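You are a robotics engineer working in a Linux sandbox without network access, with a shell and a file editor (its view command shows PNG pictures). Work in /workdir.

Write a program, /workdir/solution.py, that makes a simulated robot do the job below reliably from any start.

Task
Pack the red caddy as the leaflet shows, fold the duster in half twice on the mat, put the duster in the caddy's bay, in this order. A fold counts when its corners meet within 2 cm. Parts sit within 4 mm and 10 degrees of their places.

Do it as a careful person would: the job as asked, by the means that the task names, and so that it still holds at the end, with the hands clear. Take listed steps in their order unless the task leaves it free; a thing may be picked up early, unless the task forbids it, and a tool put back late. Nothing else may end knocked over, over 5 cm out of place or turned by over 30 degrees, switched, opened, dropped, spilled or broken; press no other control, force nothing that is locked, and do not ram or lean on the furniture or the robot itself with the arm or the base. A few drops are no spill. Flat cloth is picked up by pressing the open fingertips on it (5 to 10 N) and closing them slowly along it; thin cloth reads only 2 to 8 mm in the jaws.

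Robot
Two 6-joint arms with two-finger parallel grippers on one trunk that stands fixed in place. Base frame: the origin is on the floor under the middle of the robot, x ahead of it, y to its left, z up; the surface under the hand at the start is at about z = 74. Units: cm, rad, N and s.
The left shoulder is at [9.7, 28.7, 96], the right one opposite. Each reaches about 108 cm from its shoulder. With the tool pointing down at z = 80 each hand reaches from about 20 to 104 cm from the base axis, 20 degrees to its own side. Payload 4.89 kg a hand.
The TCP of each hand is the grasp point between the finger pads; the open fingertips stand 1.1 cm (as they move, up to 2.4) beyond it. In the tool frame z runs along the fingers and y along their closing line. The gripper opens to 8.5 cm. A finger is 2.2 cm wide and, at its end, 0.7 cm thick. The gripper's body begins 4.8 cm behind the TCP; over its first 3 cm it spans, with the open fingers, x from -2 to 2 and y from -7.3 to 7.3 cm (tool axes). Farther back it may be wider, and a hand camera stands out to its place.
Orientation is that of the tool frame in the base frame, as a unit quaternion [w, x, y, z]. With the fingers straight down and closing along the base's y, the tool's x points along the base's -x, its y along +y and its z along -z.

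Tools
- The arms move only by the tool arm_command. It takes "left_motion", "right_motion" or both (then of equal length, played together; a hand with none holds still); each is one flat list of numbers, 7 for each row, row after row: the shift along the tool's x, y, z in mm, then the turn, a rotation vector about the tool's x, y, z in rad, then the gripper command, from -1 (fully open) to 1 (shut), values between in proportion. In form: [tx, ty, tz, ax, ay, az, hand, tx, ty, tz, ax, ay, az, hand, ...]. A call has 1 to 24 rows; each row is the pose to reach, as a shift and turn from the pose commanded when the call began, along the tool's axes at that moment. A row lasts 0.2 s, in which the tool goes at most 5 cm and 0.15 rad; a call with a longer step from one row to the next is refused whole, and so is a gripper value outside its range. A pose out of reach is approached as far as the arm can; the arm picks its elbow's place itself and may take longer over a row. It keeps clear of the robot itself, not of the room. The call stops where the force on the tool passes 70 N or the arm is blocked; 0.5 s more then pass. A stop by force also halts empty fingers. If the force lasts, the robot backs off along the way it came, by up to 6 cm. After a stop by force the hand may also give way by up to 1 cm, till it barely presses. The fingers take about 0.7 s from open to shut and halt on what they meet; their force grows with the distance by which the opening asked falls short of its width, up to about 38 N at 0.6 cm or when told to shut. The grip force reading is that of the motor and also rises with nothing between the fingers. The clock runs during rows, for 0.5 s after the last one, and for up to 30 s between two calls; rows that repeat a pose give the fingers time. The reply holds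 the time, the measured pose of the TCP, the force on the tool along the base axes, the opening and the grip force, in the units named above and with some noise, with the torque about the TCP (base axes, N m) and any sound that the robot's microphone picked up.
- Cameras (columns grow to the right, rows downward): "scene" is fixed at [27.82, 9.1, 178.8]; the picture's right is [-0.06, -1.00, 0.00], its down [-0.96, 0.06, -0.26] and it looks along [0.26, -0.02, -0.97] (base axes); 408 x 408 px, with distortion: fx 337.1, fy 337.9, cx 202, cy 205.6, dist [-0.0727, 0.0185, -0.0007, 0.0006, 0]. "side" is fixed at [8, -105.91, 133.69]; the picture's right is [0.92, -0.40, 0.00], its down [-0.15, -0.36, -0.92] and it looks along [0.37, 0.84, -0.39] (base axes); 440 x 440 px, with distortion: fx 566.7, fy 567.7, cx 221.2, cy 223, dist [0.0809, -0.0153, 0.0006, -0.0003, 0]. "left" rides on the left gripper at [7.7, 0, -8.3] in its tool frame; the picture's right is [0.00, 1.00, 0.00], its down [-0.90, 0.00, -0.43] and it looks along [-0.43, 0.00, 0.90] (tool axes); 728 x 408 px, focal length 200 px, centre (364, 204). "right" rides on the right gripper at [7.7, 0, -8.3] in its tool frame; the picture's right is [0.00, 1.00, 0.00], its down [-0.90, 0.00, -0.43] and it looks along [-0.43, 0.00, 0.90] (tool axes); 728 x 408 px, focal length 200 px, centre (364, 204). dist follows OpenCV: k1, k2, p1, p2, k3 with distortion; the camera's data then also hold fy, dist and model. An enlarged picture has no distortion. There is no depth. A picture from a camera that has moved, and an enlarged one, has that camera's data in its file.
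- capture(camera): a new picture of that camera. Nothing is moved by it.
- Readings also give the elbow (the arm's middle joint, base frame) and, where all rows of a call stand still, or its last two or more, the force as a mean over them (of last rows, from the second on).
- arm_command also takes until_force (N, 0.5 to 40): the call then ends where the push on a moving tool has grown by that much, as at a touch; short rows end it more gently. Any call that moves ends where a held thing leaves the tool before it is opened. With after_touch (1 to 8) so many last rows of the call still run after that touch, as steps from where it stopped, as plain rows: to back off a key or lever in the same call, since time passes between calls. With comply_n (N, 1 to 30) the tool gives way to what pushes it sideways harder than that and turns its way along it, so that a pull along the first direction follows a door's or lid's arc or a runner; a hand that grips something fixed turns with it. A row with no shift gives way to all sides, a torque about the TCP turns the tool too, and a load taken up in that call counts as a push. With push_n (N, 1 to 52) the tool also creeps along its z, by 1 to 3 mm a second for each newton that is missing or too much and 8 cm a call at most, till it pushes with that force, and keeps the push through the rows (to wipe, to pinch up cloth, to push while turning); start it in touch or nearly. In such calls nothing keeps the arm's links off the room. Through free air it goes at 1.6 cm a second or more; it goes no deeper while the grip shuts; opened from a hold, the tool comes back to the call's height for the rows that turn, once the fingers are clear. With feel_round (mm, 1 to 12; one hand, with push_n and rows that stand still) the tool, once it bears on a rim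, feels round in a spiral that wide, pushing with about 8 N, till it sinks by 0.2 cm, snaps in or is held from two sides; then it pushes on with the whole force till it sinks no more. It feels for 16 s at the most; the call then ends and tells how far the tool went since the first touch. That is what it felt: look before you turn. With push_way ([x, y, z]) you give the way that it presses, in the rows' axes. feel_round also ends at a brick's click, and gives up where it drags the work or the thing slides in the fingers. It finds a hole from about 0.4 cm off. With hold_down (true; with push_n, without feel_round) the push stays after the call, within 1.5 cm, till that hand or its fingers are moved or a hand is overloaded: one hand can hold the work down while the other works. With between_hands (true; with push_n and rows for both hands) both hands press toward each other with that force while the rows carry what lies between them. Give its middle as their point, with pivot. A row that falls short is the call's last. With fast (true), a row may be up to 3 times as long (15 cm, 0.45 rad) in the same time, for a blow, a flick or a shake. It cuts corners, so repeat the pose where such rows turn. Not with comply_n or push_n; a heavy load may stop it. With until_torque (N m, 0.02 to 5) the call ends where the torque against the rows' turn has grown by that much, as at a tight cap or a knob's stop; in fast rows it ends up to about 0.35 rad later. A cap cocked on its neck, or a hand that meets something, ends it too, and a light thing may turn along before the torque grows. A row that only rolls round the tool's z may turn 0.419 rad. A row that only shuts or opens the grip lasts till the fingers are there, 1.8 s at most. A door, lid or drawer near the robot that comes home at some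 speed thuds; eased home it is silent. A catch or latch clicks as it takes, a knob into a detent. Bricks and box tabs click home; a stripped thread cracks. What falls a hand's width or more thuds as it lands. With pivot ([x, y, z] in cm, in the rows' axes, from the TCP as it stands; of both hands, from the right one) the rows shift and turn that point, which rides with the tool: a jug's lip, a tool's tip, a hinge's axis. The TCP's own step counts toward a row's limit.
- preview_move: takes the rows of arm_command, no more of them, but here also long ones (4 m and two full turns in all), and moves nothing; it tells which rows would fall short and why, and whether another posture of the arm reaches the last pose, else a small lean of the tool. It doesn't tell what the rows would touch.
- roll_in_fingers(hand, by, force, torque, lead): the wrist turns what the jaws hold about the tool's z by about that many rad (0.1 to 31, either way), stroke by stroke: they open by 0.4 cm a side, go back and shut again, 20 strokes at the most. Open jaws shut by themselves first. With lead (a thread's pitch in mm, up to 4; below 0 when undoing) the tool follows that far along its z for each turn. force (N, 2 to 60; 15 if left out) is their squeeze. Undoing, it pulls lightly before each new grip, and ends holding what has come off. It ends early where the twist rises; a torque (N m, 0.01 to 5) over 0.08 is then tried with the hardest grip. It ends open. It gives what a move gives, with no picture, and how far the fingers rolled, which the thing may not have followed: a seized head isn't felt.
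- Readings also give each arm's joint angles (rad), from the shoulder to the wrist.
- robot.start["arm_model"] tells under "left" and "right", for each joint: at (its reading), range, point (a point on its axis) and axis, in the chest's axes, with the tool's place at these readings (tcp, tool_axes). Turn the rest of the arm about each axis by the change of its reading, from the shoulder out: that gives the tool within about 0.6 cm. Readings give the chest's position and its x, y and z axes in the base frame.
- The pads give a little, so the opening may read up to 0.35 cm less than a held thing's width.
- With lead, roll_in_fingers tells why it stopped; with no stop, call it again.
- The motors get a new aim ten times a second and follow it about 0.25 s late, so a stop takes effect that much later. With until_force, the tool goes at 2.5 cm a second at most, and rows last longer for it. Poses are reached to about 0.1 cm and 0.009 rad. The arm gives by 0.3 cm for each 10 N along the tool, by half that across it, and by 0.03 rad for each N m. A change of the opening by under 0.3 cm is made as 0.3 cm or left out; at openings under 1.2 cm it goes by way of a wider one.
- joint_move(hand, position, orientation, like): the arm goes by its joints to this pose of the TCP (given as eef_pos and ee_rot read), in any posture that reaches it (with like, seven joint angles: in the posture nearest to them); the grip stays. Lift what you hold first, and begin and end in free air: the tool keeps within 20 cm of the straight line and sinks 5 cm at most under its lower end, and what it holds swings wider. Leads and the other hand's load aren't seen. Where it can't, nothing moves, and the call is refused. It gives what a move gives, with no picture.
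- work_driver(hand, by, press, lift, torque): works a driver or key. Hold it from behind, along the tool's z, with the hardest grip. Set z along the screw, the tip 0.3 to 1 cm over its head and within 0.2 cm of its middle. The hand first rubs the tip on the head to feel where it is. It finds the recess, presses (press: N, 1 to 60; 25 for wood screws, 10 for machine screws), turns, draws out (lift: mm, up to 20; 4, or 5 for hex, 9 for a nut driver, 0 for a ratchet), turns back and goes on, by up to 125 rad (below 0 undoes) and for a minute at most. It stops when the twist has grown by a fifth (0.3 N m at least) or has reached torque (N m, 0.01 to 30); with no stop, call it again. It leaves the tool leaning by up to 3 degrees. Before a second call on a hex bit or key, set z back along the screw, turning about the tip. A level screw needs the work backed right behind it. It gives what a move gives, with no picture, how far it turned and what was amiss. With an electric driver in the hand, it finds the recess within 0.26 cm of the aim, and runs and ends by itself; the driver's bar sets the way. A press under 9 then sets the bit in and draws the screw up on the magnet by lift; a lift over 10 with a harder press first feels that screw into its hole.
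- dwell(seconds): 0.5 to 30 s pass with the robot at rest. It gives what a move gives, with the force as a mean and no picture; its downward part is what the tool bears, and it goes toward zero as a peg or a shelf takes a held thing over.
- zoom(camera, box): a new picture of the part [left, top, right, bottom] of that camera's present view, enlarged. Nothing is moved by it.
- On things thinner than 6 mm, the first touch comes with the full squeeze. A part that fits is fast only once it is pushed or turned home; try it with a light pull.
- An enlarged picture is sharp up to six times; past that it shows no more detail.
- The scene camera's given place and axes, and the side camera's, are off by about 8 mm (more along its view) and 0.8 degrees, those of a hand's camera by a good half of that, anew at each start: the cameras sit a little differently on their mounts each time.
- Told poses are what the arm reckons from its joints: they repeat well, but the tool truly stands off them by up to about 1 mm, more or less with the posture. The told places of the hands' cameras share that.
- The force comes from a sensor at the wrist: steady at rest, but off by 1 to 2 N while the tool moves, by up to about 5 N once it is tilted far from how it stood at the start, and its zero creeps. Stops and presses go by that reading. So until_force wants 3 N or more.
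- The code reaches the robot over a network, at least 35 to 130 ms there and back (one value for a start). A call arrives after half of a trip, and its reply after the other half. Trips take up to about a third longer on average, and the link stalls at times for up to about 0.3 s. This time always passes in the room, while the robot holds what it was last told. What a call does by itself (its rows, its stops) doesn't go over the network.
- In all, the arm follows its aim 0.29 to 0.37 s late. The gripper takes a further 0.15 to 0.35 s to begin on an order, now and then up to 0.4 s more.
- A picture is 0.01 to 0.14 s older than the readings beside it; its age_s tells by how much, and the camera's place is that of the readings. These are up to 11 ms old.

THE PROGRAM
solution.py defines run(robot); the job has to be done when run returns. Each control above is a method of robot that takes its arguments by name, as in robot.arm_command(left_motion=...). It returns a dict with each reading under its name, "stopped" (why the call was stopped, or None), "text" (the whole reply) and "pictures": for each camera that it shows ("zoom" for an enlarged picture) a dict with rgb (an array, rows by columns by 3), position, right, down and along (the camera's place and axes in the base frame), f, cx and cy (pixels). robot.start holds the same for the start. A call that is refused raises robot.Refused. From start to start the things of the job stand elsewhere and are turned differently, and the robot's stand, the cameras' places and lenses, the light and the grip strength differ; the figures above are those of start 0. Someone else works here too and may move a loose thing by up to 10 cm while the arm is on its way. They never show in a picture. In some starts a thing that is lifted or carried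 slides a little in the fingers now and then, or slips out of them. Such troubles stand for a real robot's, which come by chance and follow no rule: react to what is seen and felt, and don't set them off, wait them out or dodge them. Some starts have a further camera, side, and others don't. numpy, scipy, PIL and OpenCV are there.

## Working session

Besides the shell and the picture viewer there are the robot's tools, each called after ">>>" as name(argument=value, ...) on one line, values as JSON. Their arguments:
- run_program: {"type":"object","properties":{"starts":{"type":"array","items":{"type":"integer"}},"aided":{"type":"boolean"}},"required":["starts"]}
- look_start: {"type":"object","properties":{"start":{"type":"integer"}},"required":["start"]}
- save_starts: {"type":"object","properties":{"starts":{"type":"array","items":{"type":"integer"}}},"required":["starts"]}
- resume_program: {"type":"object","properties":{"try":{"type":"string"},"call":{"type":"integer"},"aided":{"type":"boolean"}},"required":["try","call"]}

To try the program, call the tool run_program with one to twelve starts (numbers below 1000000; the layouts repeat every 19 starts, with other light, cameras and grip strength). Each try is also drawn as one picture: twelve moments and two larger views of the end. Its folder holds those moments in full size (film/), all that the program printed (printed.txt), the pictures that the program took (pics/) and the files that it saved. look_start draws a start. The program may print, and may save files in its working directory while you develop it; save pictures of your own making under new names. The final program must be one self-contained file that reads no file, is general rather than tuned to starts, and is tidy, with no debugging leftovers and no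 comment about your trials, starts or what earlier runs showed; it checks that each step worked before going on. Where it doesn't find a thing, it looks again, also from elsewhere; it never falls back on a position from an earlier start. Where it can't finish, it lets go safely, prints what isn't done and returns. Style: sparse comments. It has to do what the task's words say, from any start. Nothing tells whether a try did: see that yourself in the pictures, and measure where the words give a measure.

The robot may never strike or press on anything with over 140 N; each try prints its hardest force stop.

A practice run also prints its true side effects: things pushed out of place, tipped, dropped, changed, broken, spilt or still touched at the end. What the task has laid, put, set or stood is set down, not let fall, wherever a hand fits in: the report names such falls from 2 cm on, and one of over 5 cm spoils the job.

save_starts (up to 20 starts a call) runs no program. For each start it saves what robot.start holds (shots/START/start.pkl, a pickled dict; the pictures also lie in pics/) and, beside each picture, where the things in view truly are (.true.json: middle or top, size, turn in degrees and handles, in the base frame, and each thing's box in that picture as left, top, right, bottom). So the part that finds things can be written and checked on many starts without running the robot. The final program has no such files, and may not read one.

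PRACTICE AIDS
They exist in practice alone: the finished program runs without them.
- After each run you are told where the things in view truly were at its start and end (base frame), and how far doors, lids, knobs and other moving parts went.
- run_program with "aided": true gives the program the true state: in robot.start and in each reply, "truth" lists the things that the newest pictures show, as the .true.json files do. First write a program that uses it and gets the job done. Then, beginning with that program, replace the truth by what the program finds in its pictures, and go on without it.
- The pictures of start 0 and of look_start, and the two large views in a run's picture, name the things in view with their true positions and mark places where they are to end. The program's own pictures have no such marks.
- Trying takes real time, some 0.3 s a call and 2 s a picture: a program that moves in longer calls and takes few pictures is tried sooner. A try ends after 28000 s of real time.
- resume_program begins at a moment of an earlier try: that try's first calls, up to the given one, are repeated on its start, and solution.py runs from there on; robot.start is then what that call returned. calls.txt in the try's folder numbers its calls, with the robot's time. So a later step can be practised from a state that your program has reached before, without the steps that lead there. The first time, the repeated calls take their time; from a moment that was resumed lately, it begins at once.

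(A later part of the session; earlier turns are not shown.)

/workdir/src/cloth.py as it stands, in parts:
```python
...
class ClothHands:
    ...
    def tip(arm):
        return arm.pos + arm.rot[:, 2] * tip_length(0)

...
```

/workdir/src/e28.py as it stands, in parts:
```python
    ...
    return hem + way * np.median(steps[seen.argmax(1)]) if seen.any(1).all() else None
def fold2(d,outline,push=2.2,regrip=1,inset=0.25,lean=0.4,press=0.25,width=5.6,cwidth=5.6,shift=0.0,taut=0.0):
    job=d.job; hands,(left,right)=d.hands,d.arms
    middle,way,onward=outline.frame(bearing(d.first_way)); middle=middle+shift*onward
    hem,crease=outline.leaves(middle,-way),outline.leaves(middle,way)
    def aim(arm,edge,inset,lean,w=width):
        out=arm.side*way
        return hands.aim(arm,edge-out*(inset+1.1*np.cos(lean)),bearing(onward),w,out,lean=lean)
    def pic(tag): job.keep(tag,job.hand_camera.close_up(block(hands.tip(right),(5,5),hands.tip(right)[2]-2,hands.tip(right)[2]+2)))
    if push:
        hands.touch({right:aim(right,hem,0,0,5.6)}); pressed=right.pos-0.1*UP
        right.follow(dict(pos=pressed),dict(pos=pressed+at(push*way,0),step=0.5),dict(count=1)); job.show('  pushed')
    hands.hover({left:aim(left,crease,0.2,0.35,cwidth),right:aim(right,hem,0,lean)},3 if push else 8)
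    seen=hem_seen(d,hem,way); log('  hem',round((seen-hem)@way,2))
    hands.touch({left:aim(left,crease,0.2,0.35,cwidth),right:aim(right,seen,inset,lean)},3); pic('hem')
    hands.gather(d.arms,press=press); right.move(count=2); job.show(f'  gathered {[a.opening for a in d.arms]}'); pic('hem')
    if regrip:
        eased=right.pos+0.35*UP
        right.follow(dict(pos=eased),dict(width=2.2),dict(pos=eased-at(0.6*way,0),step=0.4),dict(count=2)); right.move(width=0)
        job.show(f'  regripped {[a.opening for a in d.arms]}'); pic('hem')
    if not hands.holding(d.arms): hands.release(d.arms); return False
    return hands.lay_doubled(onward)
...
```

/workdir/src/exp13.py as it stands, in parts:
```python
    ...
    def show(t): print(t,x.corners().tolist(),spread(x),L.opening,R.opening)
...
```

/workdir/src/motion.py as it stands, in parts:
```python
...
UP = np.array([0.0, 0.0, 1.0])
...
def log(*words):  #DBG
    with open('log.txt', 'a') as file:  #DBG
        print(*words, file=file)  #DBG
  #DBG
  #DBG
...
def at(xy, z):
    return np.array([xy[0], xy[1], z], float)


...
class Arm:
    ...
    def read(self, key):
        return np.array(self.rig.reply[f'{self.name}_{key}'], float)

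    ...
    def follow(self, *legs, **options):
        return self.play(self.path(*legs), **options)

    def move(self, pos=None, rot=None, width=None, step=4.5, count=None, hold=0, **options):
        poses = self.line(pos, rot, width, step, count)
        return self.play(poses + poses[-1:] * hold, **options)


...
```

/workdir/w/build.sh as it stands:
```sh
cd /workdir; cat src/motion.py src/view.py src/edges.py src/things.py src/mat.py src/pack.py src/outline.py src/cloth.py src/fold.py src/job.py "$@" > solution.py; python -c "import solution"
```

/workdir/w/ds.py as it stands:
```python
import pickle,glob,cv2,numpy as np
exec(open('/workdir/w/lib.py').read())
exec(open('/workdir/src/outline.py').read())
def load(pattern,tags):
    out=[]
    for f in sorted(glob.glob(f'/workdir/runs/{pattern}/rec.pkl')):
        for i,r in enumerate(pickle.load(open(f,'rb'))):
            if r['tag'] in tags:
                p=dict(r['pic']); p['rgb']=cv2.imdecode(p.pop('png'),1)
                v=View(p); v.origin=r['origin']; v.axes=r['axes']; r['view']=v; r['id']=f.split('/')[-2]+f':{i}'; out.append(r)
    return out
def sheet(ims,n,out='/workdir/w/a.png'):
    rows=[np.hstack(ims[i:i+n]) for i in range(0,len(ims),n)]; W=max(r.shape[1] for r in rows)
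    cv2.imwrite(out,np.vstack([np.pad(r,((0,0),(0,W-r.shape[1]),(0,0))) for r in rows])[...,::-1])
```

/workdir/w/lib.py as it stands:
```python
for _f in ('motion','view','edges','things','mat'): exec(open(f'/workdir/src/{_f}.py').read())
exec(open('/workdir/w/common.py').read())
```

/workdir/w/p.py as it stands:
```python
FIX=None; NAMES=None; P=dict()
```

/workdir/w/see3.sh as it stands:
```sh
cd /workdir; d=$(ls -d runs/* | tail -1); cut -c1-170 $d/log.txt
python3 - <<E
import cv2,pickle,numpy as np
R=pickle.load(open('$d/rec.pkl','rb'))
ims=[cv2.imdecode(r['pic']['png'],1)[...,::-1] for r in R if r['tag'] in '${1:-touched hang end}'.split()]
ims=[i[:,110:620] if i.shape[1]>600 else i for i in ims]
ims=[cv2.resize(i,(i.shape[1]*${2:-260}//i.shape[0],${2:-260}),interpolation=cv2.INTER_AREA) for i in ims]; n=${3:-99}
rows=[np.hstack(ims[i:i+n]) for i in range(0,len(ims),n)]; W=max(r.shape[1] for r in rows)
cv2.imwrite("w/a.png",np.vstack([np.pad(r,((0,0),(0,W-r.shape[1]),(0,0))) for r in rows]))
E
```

>>> resume_program(try="083_start7", call=111, aided=true)

```text
start 7: the program ran to its end; ended at 399 s after 50 calls; force stops 0; side effects: none; picture: runs/084_start7/film.png
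truly, at the start (base frame, cm): breakdown caddy middle [61.5, -28.5, 75.3], turned -90.0 degrees; chain lube can middle [71.0, -8.5, 79.4], turned -90.0 degrees; brake fluid bottle middle [71.0, 13.5, 78.4], turned -90.0 degrees; bulb carton middle [71.0, 2.5, 77.3], turned -90.0 degrees; patch tin middle [60.5, 2.5, 75.7], turned -90.0 degrees; fuse carton middle [50.5, -8.5, 75.6], turned -90.0 degrees; tape roll middle [60.5, 13.5, 75.4], turned -90.0 degrees; spark plug carton middle [60.5, -8.5, 75.6], turned -90.0 degrees; box spanner middle [50.5, 7.5, 75.5], turned -90.0 degrees; duster middle [77.4, 34.6, 76.0], its own corners [[70.3, 40.4, 75.8], [75.2, 34.4, 74.3], [72.9, 29.0, 74.1], [83.1, 41.6, 74.1]], 24% lying open; mat top [60.5, 2.5, 74.5], turned -90.0 degrees; caddy's bay top [52.9, -28.5, 74.3], turned -90.0 degrees; rubber mat middle [60.5, 2.5, 74.2], turned -90.0 degrees
truly, at the end (base frame, cm): breakdown caddy middle [61.5, -28.5, 75.3], turned -90.0 degrees; chain lube can middle [76.0, -22.3, 80.3], turned -90.0 degrees; brake fluid bottle middle [76.1, -28.5, 79.3], turned -90.0 degrees; bulb carton middle [76.2, -34.7, 78.2], turned -90.0 degrees; patch tin middle [70.0, -22.3, 76.6], turned -91.0 degrees; fuse carton middle [70.0, -28.7, 76.5], turned -90.0 degrees; tape roll middle [70.1, -34.8, 76.3], turned -90.0 degrees; spark plug carton middle [64.4, -23.9, 76.5], turned -90.0 degrees; box spanner middle [64.5, -33.4, 76.9], turned -90.0 degrees; duster middle [57.9, 3.1, 75.1], its own corners [[67.4, 2.1, 74.8], [67.1, 2.5, 75.5], [66.6, 3.7, 76.0], [66.6, 1.9, 74.7]], 25% lying open; mat top [60.5, 2.5, 74.5], turned -90.0 degrees; caddy's bay top [52.9, -28.5, 74.3], turned -90.0 degrees; rubber mat middle [60.5,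 2.5, 74.2], turned -90.0 degrees; leaflet middle [91.4, -4.9, 87.3], turned -89.0 degrees
```

```bash
cd /workdir; sh w/see3.sh "flat hem" 330 4
```

```text
FIX [-0.006, 0.013, -0.0, 0.408, 0.086, 0.407]
{0: 'Ba', 1: 'Bb', 2: 'Tb', 3: 'Ta'}
   ridge [0.29, 0.29]
   hang t338 Ba(-14.8,11.1,5.3) Bb(12.8,11.1,4.2) Ta(-13.2,13.4,4.4) Tb(13.0,12.9,3.9) [1.8, 3.0]
   laid [0.23, 0.29] t343 Ba(-14.8,6.2,0.1) Bb(13.0,6.8,0.7) Ta(-13.9,7.1,0.1) Tb(13.1,7.4,1.5) [1.0, 1.3]
FOLD1 382 t349 Ba(-14.7,6.2,0.2) Bb(13.0,6.8,0.7) Ta(-13.9,7.2,0.1) Tb(13.1,7.4,1.5) [1.0, 1.3]
{}
  pushed t359 Ba(-14.8,6.2,0.2) Bb(13.0,6.8,0.6) Ta(-13.5,6.4,0.2) Tb(12.6,6.6,2.0) [1.3, 1.5]
  hem 0.4
  gathered [0.29, 0.39] t376 Ba(-11.7,7.1,0.2) Bb(10.5,7.0,0.7) Ta(-11.1,6.7,0.3) Tb(10.2,6.6,1.5) [0.7, 0.9]
  regripped [0.29, 0.23] t380 Ba(-11.7,7.1,0.1) Bb(10.3,7.2,0.6) Ta(-11.0,6.6,0.3) Tb(10.1,6.7,1.6) [0.8, 1.1]
   hang t384 Ba(11.4,6.2,4.9) Bb(13.2,5.9,5.2) Ta(11.4,5.6,5.7) Tb(14.8,3.7,5.5) 4.3
   laid [0.29, 0.21] t389 Ba(6.0,6.4,0.3) Bb(6.1,5.9,1.0) Ta(5.2,6.0,0.2) Tb(6.6,4.6,1.7) 2.5
FOLD2 190 t395 Ba(5.9,6.4,0.3) Bb(5.9,5.9,1.0) Ta(5.2,6.0,0.2) Tb(6.4,4.7,1.5) 2.2
```

View /workdir/w/a.png

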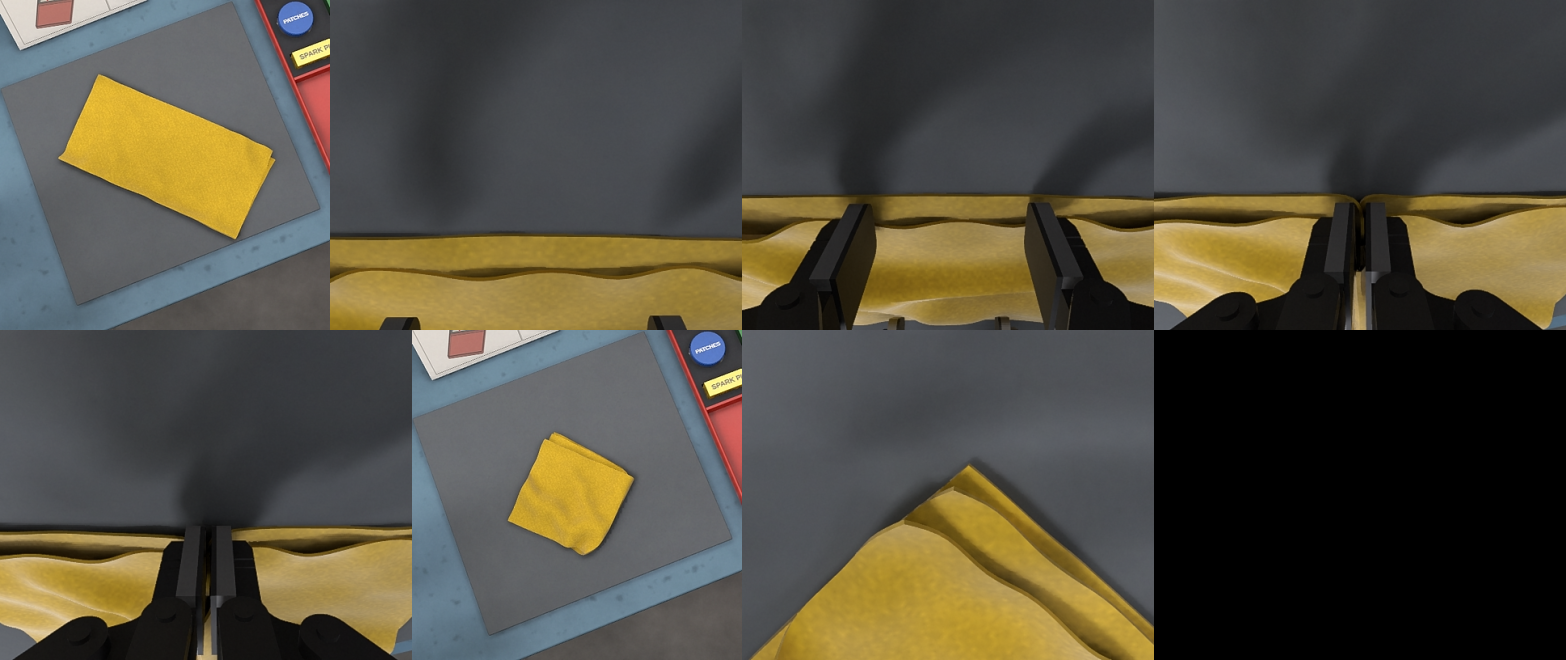

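```bash
cd /workdir; grep zoom runs/084_start7/calls.txt | tail -9; echo "FIX=[-0.006, 0.013, -0.0, 0.408, 0.086, 0.407]; NAMES={0: 'Ba', 1: 'Bb', 2: 'Tb', 3: 'Ta'}" > w/p0.py;  echo "P=dict(regrip=0)" > w/p.py; sh w/build.sh src/dbg.py src/e28.py w/p0.py w/p.py
```

```text
125 312.0 s zoom
127 313.5 s zoom
137 349.4 s zoom
143 363.1 s zoom
148 370.1 s zoom
151 375.8 s zoom
154 379.7 s zoom
159 395.1 s zoom
161 399.1 s zoom
```

>>> resume_program(try="084_start7", call=137, aided=true)

```text
start 7: the program ran to its end; ended at 403 s after 31 calls; force stops 0; side effects: none; picture: runs/085_start7/film.png
truly, at the start (base frame, cm): breakdown caddy middle [61.5, -28.5, 75.3], turned -90.0 degrees; chain lube can middle [71.0, -8.5, 79.4], turned -90.0 degrees; brake fluid bottle middle [71.0, 13.5, 78.4], turned -90.0 degrees; bulb carton middle [71.0, 2.5, 77.3], turned -90.0 degrees; patch tin middle [60.5, 2.5, 75.7], turned -90.0 degrees; fuse carton middle [50.5, -8.5, 75.6], turned -90.0 degrees; tape roll middle [60.5, 13.5, 75.4], turned -90.0 degrees; spark plug carton middle [60.5, -8.5, 75.6], turned -90.0 degrees; box spanner middle [50.5, 7.5, 75.5], turned -90.0 degrees; duster middle [77.4, 34.6, 76.0], its own corners [[70.3, 40.4, 75.8], [75.2, 34.4, 74.3], [72.9, 29.0, 74.1], [83.1, 41.6, 74.1]], 24% lying open; mat top [60.5, 2.5, 74.5], turned -90.0 degrees; caddy's bay top [52.9, -28.5, 74.3], turned -90.0 degrees; rubber mat middle [60.5, 2.5, 74.2], turned -90.0 degrees
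truly, at the end (base frame, cm): breakdown caddy middle [61.5, -28.5, 75.3], turned -90.0 degrees; chain lube can middle [76.0, -22.3, 80.3], turned -90.0 degrees; brake fluid bottle middle [76.1, -28.5, 79.3], turned -90.0 degrees; bulb carton middle [76.2, -34.7, 78.2], turned -90.0 degrees; patch tin middle [70.0, -22.3, 76.6], turned -91.0 degrees; fuse carton middle [70.0, -28.7, 76.5], turned -90.0 degrees; tape roll middle [70.1, -34.8, 76.3], turned -90.0 degrees; spark plug carton middle [64.4, -23.9, 76.5], turned -90.0 degrees; box spanner middle [64.5, -33.4, 76.9], turned -90.0 degrees; duster middle [58.2, 3.8, 75.2], its own corners [[68.2, 6.2, 74.6], [67.7, 2.9, 75.1], [67.2, 2.4, 76.2], [65.1, 7.3, 74.7]], 28% lying open; mat top [60.5, 2.5, 74.5], turned -90.0 degrees; caddy's bay top [52.9, -28.5, 74.3], turned -90.0 degrees; rubber mat middle [60.5, 2.5, 74.2], turned -90.0 degrees; leaflet middle [91.4, -4.9, 87.3], turned -89.0 degrees
```

```bash
cd /workdir; tail -n +2 $(ls -d runs/* | tail -1)/log.txt; echo "P=dict(regrip=0,push=0,press=0.5,inset=0.0,lean=0.2)" > w/p.py; sh w/build.sh src/dbg.py src/e28.py w/p0.py w/p.py
```

```text
{'regrip': 0}
  pushed t364 Ba(-14.8,6.2,0.2) Bb(13.0,6.8,0.6) Ta(-13.6,6.4,0.2) Tb(12.5,6.6,2.0) [1.2, 1.5]
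  hem 0.3
  gathered [0.36, 0.31] t384 Ba(-13.8,5.9,0.1) Bb(10.8,6.7,0.7) Ta(-12.7,5.1,0.3) Tb(10.5,6.4,1.5) [0.9, 1.3]
   hang t388 Ba(10.3,4.1,1.8) Bb(13.8,5.6,4.8) Ta(9.9,2.5,4.0) Tb(14.6,4.4,5.4) 5.6
   laid [0.36, 0.23] t393 Ba(9.3,4.1,0.1) Bb(6.6,6.1,0.6) Ta(7.9,1.1,0.2) Tb(5.9,5.9,1.8) 5.4
FOLD2 203 t399 Ba(9.3,4.1,0.1) Bb(6.6,6.1,0.6) Ta(7.9,1.1,0.2) Tb(5.9,6.1,1.7) 5.5
```

>>> resume_program(try="084_start7", call=137, aided=true)

```text
start 7: the program ran to its end; ended at 390 s after 27 calls; force stops 0; side effects: none; picture: runs/086_start7/film.png
truly, at the start (base frame, cm): breakdown caddy middle [61.5, -28.5, 75.3], turned -90.0 degrees; chain lube can middle [71.0, -8.5, 79.4], turned -90.0 degrees; brake fluid bottle middle [71.0, 13.5, 78.4], turned -90.0 degrees; bulb carton middle [71.0, 2.5, 77.3], turned -90.0 degrees; patch tin middle [60.5, 2.5, 75.7], turned -90.0 degrees; fuse carton middle [50.5, -8.5, 75.6], turned -90.0 degrees; tape roll middle [60.5, 13.5, 75.4], turned -90.0 degrees; spark plug carton middle [60.5, -8.5, 75.6], turned -90.0 degrees; box spanner middle [50.5, 7.5, 75.5], turned -90.0 degrees; duster middle [77.4, 34.6, 76.0], its own corners [[70.3, 40.4, 75.8], [75.2, 34.4, 74.3], [72.9, 29.0, 74.1], [83.1, 41.6, 74.1]], 24% lying open; mat top [60.5, 2.5, 74.5], turned -90.0 degrees; caddy's bay top [52.9, -28.5, 74.3], turned -90.0 degrees; rubber mat middle [60.5, 2.5, 74.2], turned -90.0 degrees
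truly, at the end (base frame, cm): breakdown caddy middle [61.5, -28.5, 75.3], turned -90.0 degrees; chain lube can middle [76.0, -22.3, 80.3], turned -90.0 degrees; brake fluid bottle middle [76.1, -28.5, 79.3], turned -90.0 degrees; bulb carton middle [76.2, -34.7, 78.2], turned -90.0 degrees; patch tin middle [70.0, -22.3, 76.6], turned -91.0 degrees; fuse carton middle [70.0, -28.7, 76.5], turned -90.0 degrees; tape roll middle [70.1, -34.8, 76.3], turned -90.0 degrees; spark plug carton middle [64.4, -23.9, 76.5], turned -90.0 degrees; box spanner middle [64.5, -33.4, 76.9], turned -90.0 degrees; duster middle [58.4, 4.7, 75.2], its own corners [[66.7, 8.5, 74.6], [63.5, 11.9, 74.6], [67.6, 3.7, 75.4], [67.0, 1.7, 75.1]], 32% lying open; mat top [60.5, 2.5, 74.5], turned -90.0 degrees; caddy's bay top [52.9, -28.5, 74.3], turned -90.0 degrees; rubber mat middle [60.5, 2.5, 74.2], turned -90.0 degrees; leaflet middle [91.4, -4.9, 87.3], turned -89.0 degrees
```

```bash
cd /workdir; sh w/see3.sh "flat hem" 250 6
```

```text
FOLD1 382 t354 Ba(-14.7,6.2,0.2) Bb(13.0,6.8,0.7) Ta(-13.9,7.2,0.1) Tb(13.1,7.4,1.5) [1.0, 1.3]
{'regrip': 0, 'push': 0, 'press': 0.5, 'inset': 0.0, 'lean': 0.2}
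  hem -0.0
  gathered [0.29, 0.88] t370 Ba(-14.1,4.6,0.2) Bb(12.4,5.2,0.7) Ta(-11.6,6.6,0.1) Tb(10.7,6.6,1.3) [2.3, 3.2]
   hang t375 Ba(10.3,1.8,1.6) Bb(10.0,-3.3,0.1) Ta(12.0,6.2,5.7) Tb(14.6,5.2,4.8) 11.1
   laid [0.29, 0.29] t380 Ba(9.8,1.3,0.1) Bb(10.0,-3.3,0.1) Ta(5.3,6.4,0.7) Tb(7.1,5.4,0.9) 10.8
FOLD2 236 t386 Ba(9.9,1.4,0.1) Bb(10.0,-3.3,0.1) Ta(5.3,6.4,0.6) Tb(7.1,5.4,0.9) 10.8
```

View /workdir/w/a.png

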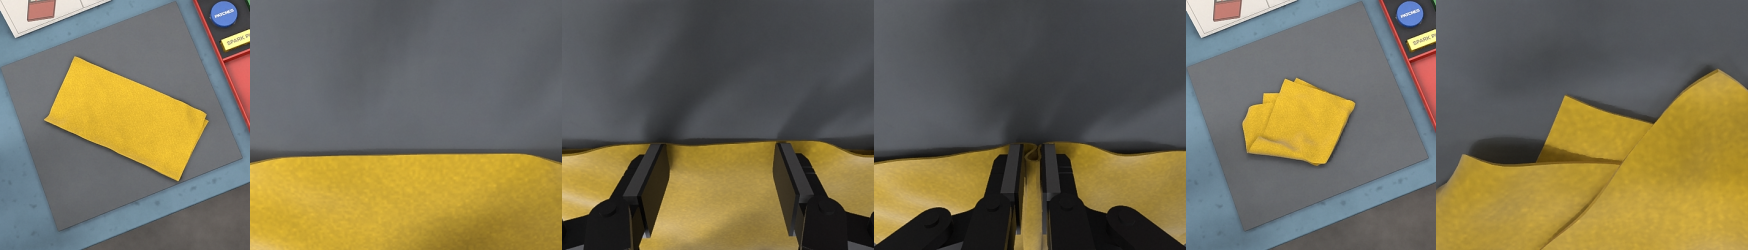

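```bash
cd /workdir; cat > w/t34.py <<'E'
exec(open('/workdir/w/ds.py').read())
ims=[]
for n in ('084','085'):
    D=load(n+'_*',('hem',))
    ims+=[r['view'].rgb[60:360,90:640] for r in D[:3]]
sheet(ims,3)
E
python w/t34.py
```

```text
(no output)
```

View /workdir/w/a.png

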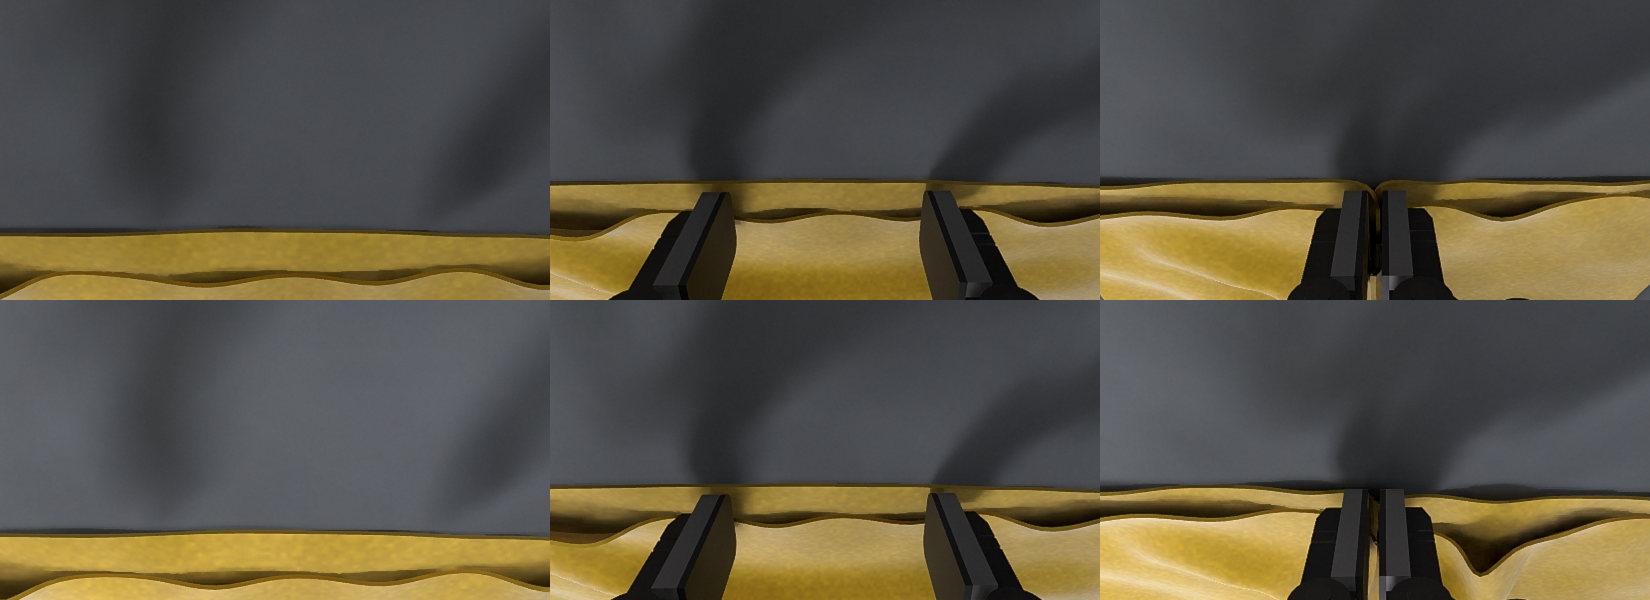

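```bash
cd /workdir; echo "P=dict(regrip=0,push=2.8,inset=0.65)" > w/p.py; sh w/build.sh src/dbg.py src/e28.py w/p0.py w/p.py
```

```text
(no output)
```

>>> resume_program(try="084_start7", call=137, aided=true)

```text
start 7: the program ran to its end; ended at 403 s after 31 calls; force stops 0; side effects: none; picture: runs/087_start7/film.png
truly, at the start (base frame, cm): breakdown caddy middle [61.5, -28.5, 75.3], turned -90.0 degrees; chain lube can middle [71.0, -8.5, 79.4], turned -90.0 degrees; brake fluid bottle middle [71.0, 13.5, 78.4], turned -90.0 degrees; bulb carton middle [71.0, 2.5, 77.3], turned -90.0 degrees; patch tin middle [60.5, 2.5, 75.7], turned -90.0 degrees; fuse carton middle [50.5, -8.5, 75.6], turned -90.0 degrees; tape roll middle [60.5, 13.5, 75.4], turned -90.0 degrees; spark plug carton middle [60.5, -8.5, 75.6], turned -90.0 degrees; box spanner middle [50.5, 7.5, 75.5], turned -90.0 degrees; duster middle [77.4, 34.6, 76.0], its own corners [[70.3, 40.4, 75.8], [75.2, 34.4, 74.3], [72.9, 29.0, 74.1], [83.1, 41.6, 74.1]], 24% lying open; mat top [60.5, 2.5, 74.5], turned -90.0 degrees; caddy's bay top [52.9, -28.5, 74.3], turned -90.0 degrees; rubber mat middle [60.5, 2.5, 74.2], turned -90.0 degrees
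truly, at the end (base frame, cm): breakdown caddy middle [61.5, -28.5, 75.3], turned -90.0 degrees; chain lube can middle [76.0, -22.3, 80.3], turned -90.0 degrees; brake fluid bottle middle [76.1, -28.5, 79.3], turned -90.0 degrees; bulb carton middle [76.2, -34.7, 78.2], turned -90.0 degrees; patch tin middle [70.0, -22.3, 76.6], turned -91.0 degrees; fuse carton middle [70.0, -28.7, 76.5], turned -90.0 degrees; tape roll middle [70.1, -34.8, 76.3], turned -90.0 degrees; spark plug carton middle [64.4, -23.9, 76.5], turned -90.0 degrees; box spanner middle [64.5, -33.4, 76.9], turned -90.0 degrees; duster middle [58.7, 2.7, 75.3], its own corners [[68.1, 2.1, 74.6], [68.3, 2.1, 75.3], [66.7, 3.4, 76.5], [66.7, 2.1, 74.7]], 26% lying open; mat top [60.5, 2.5, 74.5], turned -90.0 degrees; caddy's bay top [52.9, -28.5, 74.3], turned -90.0 degrees; rubber mat middle [60.5, 2.5, 74.2], turned -90.0 degrees; leaflet middle [91.4, -4.9, 87.3], turned -89.0 degrees
```

```bash
cd /workdir; tail -n +2 $(ls -d runs/* | tail -1)/log.txt; echo "P=dict(regrip=0,push=2.4,inset=0.6,lean=0.2,width=4.6,cwidth=4.6)" > w/p.py; sh w/build.sh src/dbg.py src/e28.py w/p0.py w/p.py
```

```text
{'regrip': 0, 'push': 2.8, 'inset': 0.65}
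  pushed t364 Ba(-14.8,6.2,0.2) Bb(13.0,6.8,0.6) Ta(-13.4,6.4,0.3) Tb(12.4,6.5,2.1) [1.4, 1.6]
  hem 0.4
  gathered [0.31, 0.47] t383 Ba(-11.9,7.2,0.1) Bb(10.6,7.1,0.7) Ta(-11.3,6.6,0.3) Tb(10.4,6.7,1.6) [0.8, 1.0]
   hang t388 Ba(11.0,7.1,4.6) Bb(13.9,7.0,5.1) Ta(9.5,5.9,5.9) Tb(15.2,4.3,5.7) 6.0
   laid [0.31, 0.39] t392 Ba(6.4,6.9,0.1) Bb(6.4,7.0,0.8) Ta(5.3,5.9,0.1) Tb(6.4,4.9,1.9) 2.7
FOLD2 189 t398 Ba(6.4,6.9,0.1) Bb(6.5,7.1,0.8) Ta(5.4,5.9,0.2) Tb(6.3,5.0,2.0) 2.7
```

>>> resume_program(try="084_start7", call=137, aided=true)

```text
start 7: the program ran to its end; ended at 403 s after 31 calls; force stops 0; side effects: none; picture: runs/088_start7/film.png
truly, at the start (base frame, cm): breakdown caddy middle [61.5, -28.5, 75.3], turned -90.0 degrees; chain lube can middle [71.0, -8.5, 79.4], turned -90.0 degrees; brake fluid bottle middle [71.0, 13.5, 78.4], turned -90.0 degrees; bulb carton middle [71.0, 2.5, 77.3], turned -90.0 degrees; patch tin middle [60.5, 2.5, 75.7], turned -90.0 degrees; fuse carton middle [50.5, -8.5, 75.6], turned -90.0 degrees; tape roll middle [60.5, 13.5, 75.4], turned -90.0 degrees; spark plug carton middle [60.5, -8.5, 75.6], turned -90.0 degrees; box spanner middle [50.5, 7.5, 75.5], turned -90.0 degrees; duster middle [77.4, 34.6, 76.0], its own corners [[70.3, 40.4, 75.8], [75.2, 34.4, 74.3], [72.9, 29.0, 74.1], [83.1, 41.6, 74.1]], 24% lying open; mat top [60.5, 2.5, 74.5], turned -90.0 degrees; caddy's bay top [52.9, -28.5, 74.3], turned -90.0 degrees; rubber mat middle [60.5, 2.5, 74.2], turned -90.0 degrees
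truly, at the end (base frame, cm): breakdown caddy middle [61.5, -28.5, 75.3], turned -90.0 degrees; chain lube can middle [76.0, -22.3, 80.3], turned -90.0 degrees; brake fluid bottle middle [76.1, -28.5, 79.3], turned -90.0 degrees; bulb carton middle [76.2, -34.7, 78.2], turned -90.0 degrees; patch tin middle [70.0, -22.3, 76.6], turned -91.0 degrees; fuse carton middle [70.0, -28.7, 76.5], turned -90.0 degrees; tape roll middle [70.1, -34.8, 76.3], turned -90.0 degrees; spark plug carton middle [64.4, -23.9, 76.5], turned -90.0 degrees; box spanner middle [64.5, -33.4, 76.9], turned -90.0 degrees; duster middle [59.4, 3.3, 75.3], its own corners [[69.6, 2.3, 74.6], [68.7, 3.2, 75.3], [68.1, 3.0, 76.0], [67.2, 2.2, 74.6]], 27% lying open; mat top [60.5, 2.5, 74.5], turned -90.0 degrees; caddy's bay top [52.9, -28.5, 74.3], turned -90.0 degrees; rubber mat middle [60.5, 2.5, 74.2], turned -90.0 degrees; leaflet middle [91.4, -4.9, 87.3], turned -89.0 degrees
```

```bash
cd /workdir; tail -n +2 $(ls -d runs/* | tail -1)/log.txt; cat > w/t34.py <<'E'
exec(open('/workdir/w/ds.py').read())
ims=[]
import sys
for d in sorted(glob.glob('runs/*'))[-int(sys.argv[1]):]:
    D=load(d[5:],('hem','flat'))
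    fit=lambda im:cv2.resize(im[:,110:620] if im.shape[1]>600 else im,(380,304),interpolation=cv2.INTER_AREA)
    ims+=[fit(r['view'].rgb) for r in D[-4:]]
sheet(ims,4)
E
python w/t34.py 2
```

```text
{'regrip': 0, 'push': 2.4, 'inset': 0.6, 'lean': 0.2, 'width': 4.6, 'cwidth': 4.6}
  pushed t364 Ba(-14.8,6.2,0.2) Bb(13.0,6.8,0.6) Ta(-13.5,6.4,0.3) Tb(12.5,6.6,2.1) [1.3, 1.6]
  hem 0.4
  gathered [0.57, 0.75] t384 Ba(-12.7,7.2,0.1) Bb(11.2,7.0,0.6) Ta(-11.5,6.8,0.3) Tb(10.8,6.4,1.7) [1.3, 1.4]
   hang t388 Ba(10.5,7.5,3.7) Bb(13.9,6.4,4.0) Ta(10.9,6.5,5.5) Tb(14.8,5.4,4.8) 5.0
   laid [0.21, 0.31] t393 Ba(7.6,7.8,0.1) Bb(7.6,6.6,0.8) Ta(5.8,6.2,0.1) Tb(7.0,6.2,1.5) 2.4
FOLD2 198 t399 Ba(7.6,7.8,0.1) Bb(7.6,6.6,0.8) Ta(5.8,6.2,0.1) Tb(7.0,6.3,1.5) 2.4
```

View /workdir/w/a.png

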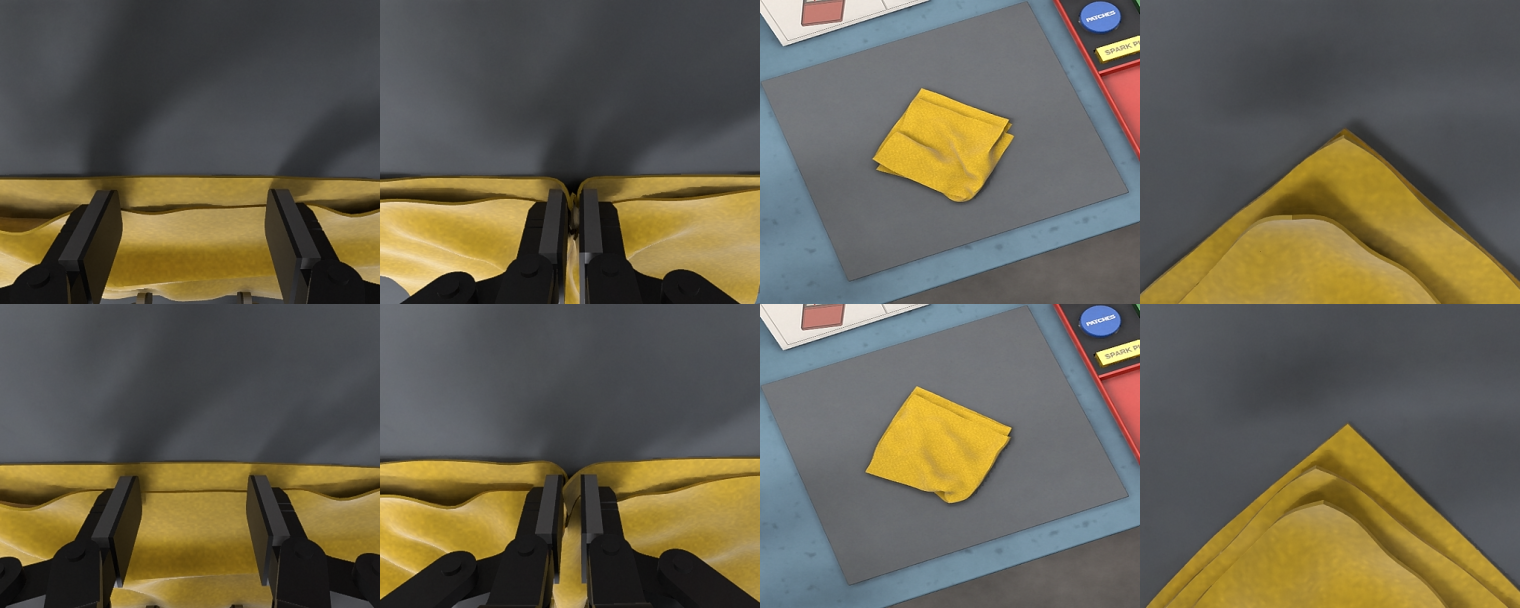

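```bash
cd /workdir; cat > w/ed.py <<'E'
s=open('src/e28.py').read()
s=s.replace("shift=0.0,taut=0.0):","shift=0.0,back=2.6,final=0.4,gap=2.2,lean2=0.0,lift=0.3,press2=0.0):")
s=s.replace("    if regrip:\n","""    if regrip==2:
        base=right.pos+0.25*UP
        right.follow(dict(pos=base+0.3*UP),dict(width=gap),dict(count=1))
        first,last=aim(right,seen,back-1.1,lean2,gap),aim(right,seen,final-1.1,lean2,gap)
        right.move(first['pos']+0.9*UP,first['rot'],step=0.8)
        right.move(first['pos']-0.7*UP,step=0.3,until_force=3); pic('hem'); log('  z',hands.tip(right)[2]-74.5)
        z=right.pos[2]-press2
        right.follow(dict(pos=at(right.pos,z)),dict(pos=at(last['pos'],z),step=0.5),dict(count=2)); job.show('  drawn'); pic('hem')
        right.follow(dict(pos=at(last['pos']+0.9*at(way,0),z+0.6)),dict(count=1)); right.move(at(right.pos,z+lift)); right.move(width=0)
        job.show(f'  regripped {[a.opening for a in d.arms]}'); pic('hem')
    elif regrip:
""")
open('src/e28.py','w').write(s)
E
python w/ed.py; echo "P=dict(regrip=2,push=2.8,inset=0.65)" > w/p.py; sh w/build.sh src/dbg.py src/e28.py w/p0.py w/p.py
```

```text
(no output)
```

>>> resume_program(try="084_start7", call=137, aided=true)

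```text
start 7: the program ran to its end; ended at 418 s after 41 calls; force stops 0; side effects: none; picture: runs/089_start7/film.png
truly, at the start (base frame, cm): breakdown caddy middle [61.5, -28.5, 75.3], turned -90.0 degrees; chain lube can middle [71.0, -8.5, 79.4], turned -90.0 degrees; brake fluid bottle middle [71.0, 13.5, 78.4], turned -90.0 degrees; bulb carton middle [71.0, 2.5, 77.3], turned -90.0 degrees; patch tin middle [60.5, 2.5, 75.7], turned -90.0 degrees; fuse carton middle [50.5, -8.5, 75.6], turned -90.0 degrees; tape roll middle [60.5, 13.5, 75.4], turned -90.0 degrees; spark plug carton middle [60.5, -8.5, 75.6], turned -90.0 degrees; box spanner middle [50.5, 7.5, 75.5], turned -90.0 degrees; duster middle [77.4, 34.6, 76.0], its own corners [[70.3, 40.4, 75.8], [75.2, 34.4, 74.3], [72.9, 29.0, 74.1], [83.1, 41.6, 74.1]], 24% lying open; mat top [60.5, 2.5, 74.5], turned -90.0 degrees; caddy's bay top [52.9, -28.5, 74.3], turned -90.0 degrees; rubber mat middle [60.5, 2.5, 74.2], turned -90.0 degrees
truly, at the end (base frame, cm): breakdown caddy middle [61.5, -28.5, 75.3], turned -90.0 degrees; chain lube can middle [76.0, -22.3, 80.3], turned -90.0 degrees; brake fluid bottle middle [76.1, -28.5, 79.3], turned -90.0 degrees; bulb carton middle [76.2, -34.7, 78.2], turned -90.0 degrees; patch tin middle [70.0, -22.3, 76.6], turned -91.0 degrees; fuse carton middle [70.0, -28.7, 76.5], turned -90.0 degrees; tape roll middle [70.1, -34.8, 76.3], turned -90.0 degrees; spark plug carton middle [64.4, -23.9, 76.5], turned -90.0 degrees; box spanner middle [64.5, -33.4, 76.9], turned -90.0 degrees; duster middle [58.2, 2.7, 75.3], its own corners [[67.8, 1.4, 74.6], [67.3, 2.3, 75.3], [67.2, 2.4, 76.2], [66.7, 1.7, 74.6]], 25%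 lying open; mat top [60.5, 2.5, 74.5], turned -90.0 degrees; caddy's bay top [52.9, -28.5, 74.3], turned -90.0 degrees; rubber mat middle [60.5, 2.5, 74.2], turned -90.0 degrees; leaflet middle [91.4, -4.9, 87.3], turned -89.0 degrees
```

```bash
cd /workdir; sh w/see3.sh "flat hem" 304 4
```

```text
FOLD1 382 t354 Ba(-14.7,6.2,0.2) Bb(13.0,6.8,0.7) Ta(-13.9,7.2,0.1) Tb(13.1,7.4,1.5) [1.0, 1.3]
{'regrip': 2, 'push': 2.8, 'inset': 0.65}
  pushed t364 Ba(-14.8,6.2,0.2) Bb(13.0,6.8,0.6) Ta(-13.3,6.4,0.3) Tb(12.4,6.6,2.1) [1.5, 1.6]
  hem 0.45
  gathered [0.39, 0.81] t384 Ba(-12.0,7.4,0.1) Bb(10.8,6.9,0.6) Ta(-11.7,6.2,0.3) Tb(10.4,6.4,1.7) [1.2, 1.3]
  z 0.24691910304744624
  drawn t391 Ba(-12.0,7.3,0.1) Bb(10.7,6.9,0.7) Ta(-11.9,6.1,0.3) Tb(10.5,6.8,1.4) [0.7, 1.2]
  regripped [0.39, 0.6] t399 Ba(-11.7,7.4,0.1) Bb(10.5,6.9,0.7) Ta(-11.7,6.2,0.3) Tb(10.2,6.8,1.4) [0.8, 1.2]
   hang t403 Ba(10.2,6.8,5.2) Bb(13.5,5.9,5.1) Ta(10.5,5.8,6.1) Tb(14.6,4.8,5.7) 4.8
   laid [0.39, 0.44] t408 Ba(5.6,7.3,0.1) Bb(5.9,6.3,0.8) Ta(5.0,6.3,0.1) Tb(5.9,5.9,1.7) 2.1
FOLD2 189 t414 Ba(5.7,7.2,0.1) Bb(5.9,6.2,0.8) Ta(5.1,6.2,0.1) Tb(5.9,6.1,1.7) 2.0
```

View /workdir/w/a.png

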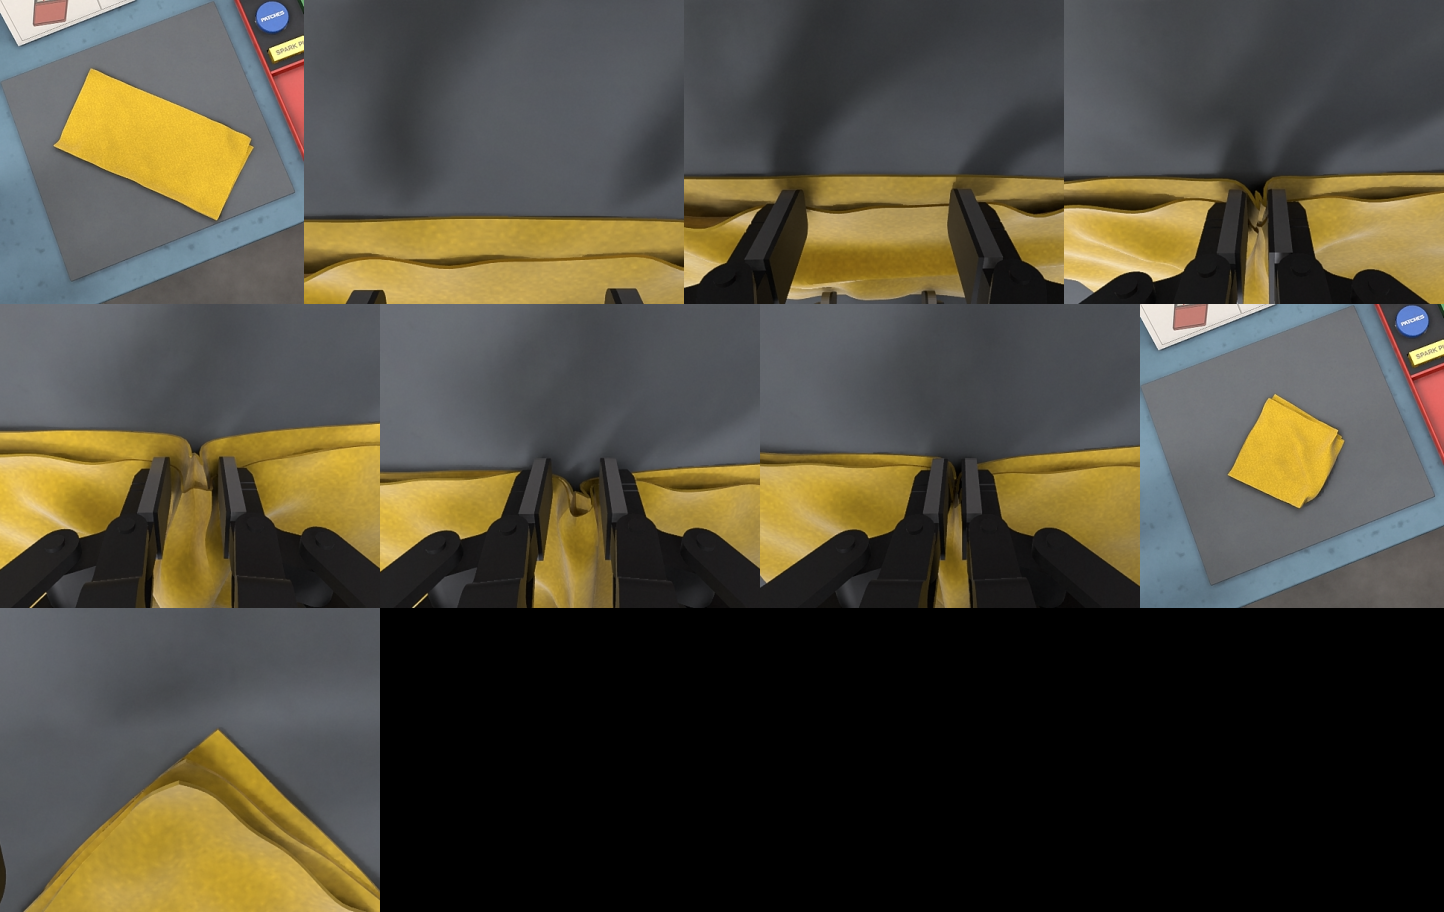

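```bash
cd /workdir; grep -n -E "^(BAY|CADDY|MAT|RIM|TABLE|FOAM)[A-Z_, ]*=|BAY_PLACE|BAY_SIZE" src/things.py src/edges.py src/pack.py | head; cp src/cloth.py w/cloth_v1.py; cp src/fold.py w/fold_v1.py; sed -n '/def pack_all/,$p' src/pack.py; sed -n '/^def spot_caddy/,/^def /p' src/things.py
```

```text
src/things.py:4:TABLE, MAT_TOP, POCKET_FLOOR, FOAM_TOP, RIM_TOP, BAY_FLOOR = 74.0, 0.5, 1.4, 2.35, 2.6, 0.3
src/things.py:5:MAT_SIZE, CADDY_SIZE, BAY_SIZE, BAY_PLACE = (33.0, 36.0), (36.0, 20.0), (18.0, 19.2), (-8.6, 0.0)
src/things.py:6:FOAM_SIZE, FOAM_PLACE = (16.8, 19.2), (9.2, 0.0)
src/things.py:154:                found.append((bright - dark, [*place([*centre, yaw], [-BAY_PLACE[0], 0]), wrap(yaw)]))
    def pack_all(self):
        self.survey(PARTS)
        for _ in range(3):
            for part in PARTS:
                if part not in self.packed:
                    self.pack(part)
            self.look_from_above(place(self.job.caddy, (10, 0)), 17, self.job.caddy[2] + 0.6, FULL_OPEN)
            view = self.camera.close_up(self.foam(2))
            self.track_caddy(view)
            self.packed = [part for part in PARTS if self.is_seated(part, view)]
            if len(self.packed) == len(PARTS):
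                return
        raise Failed('not all parts sit in their pockets')
def spot_caddy(view):
    """A rough place for the caddy, from its square red bay and the black foam beside it."""
    red, points = top_view(view, likeness(view, RED), (70, -10), 70, TABLE + RIM_TOP)
    red = cv2.morphologyEx(np.uint8(red > 0.5), cv2.MORPH_OPEN, np.ones((7, 7), np.uint8))
    count, labels, stats, _ = cv2.connectedComponentsWithStats(red)
    light, found = view.tones.mean(2), []
    for label in range(1, count):
        if stats[label, cv2.CC_STAT_AREA] < 4 * 300:
            continue
        centre, size, angle = cv2.minAreaRect(np.float32(points[labels == label]))
        if not 17 < min(size) <= max(size) < 23:
            continue
        for yaw in np.radians(angle) + np.arange(4) * np.pi / 2:
            pixels = view.project(place([*centre, yaw], [[x, y, TABLE + FOAM_TOP] for x in range(12, 25) for y in range(-8, 9)]))
            dark, bright = np.percentile(sample(light, pixels), [30, 90]) - np.median(light)
            if in_picture(view, pixels).mean() > 0.7 and dark < -0.1 and bright > dark + 0.5:
                found.append((bright - dark, [*place([*centre, yaw], [-BAY_PLACE[0], 0]), wrap(yaw)]))
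    return np.array(max(found)[1]) if found else None


FIX_SPREAD = np.array([0.01, 0.01, 0.01, 0.5, 0.5, 1.0])


def calibrate_on_pockets(pictures, caddy):
```

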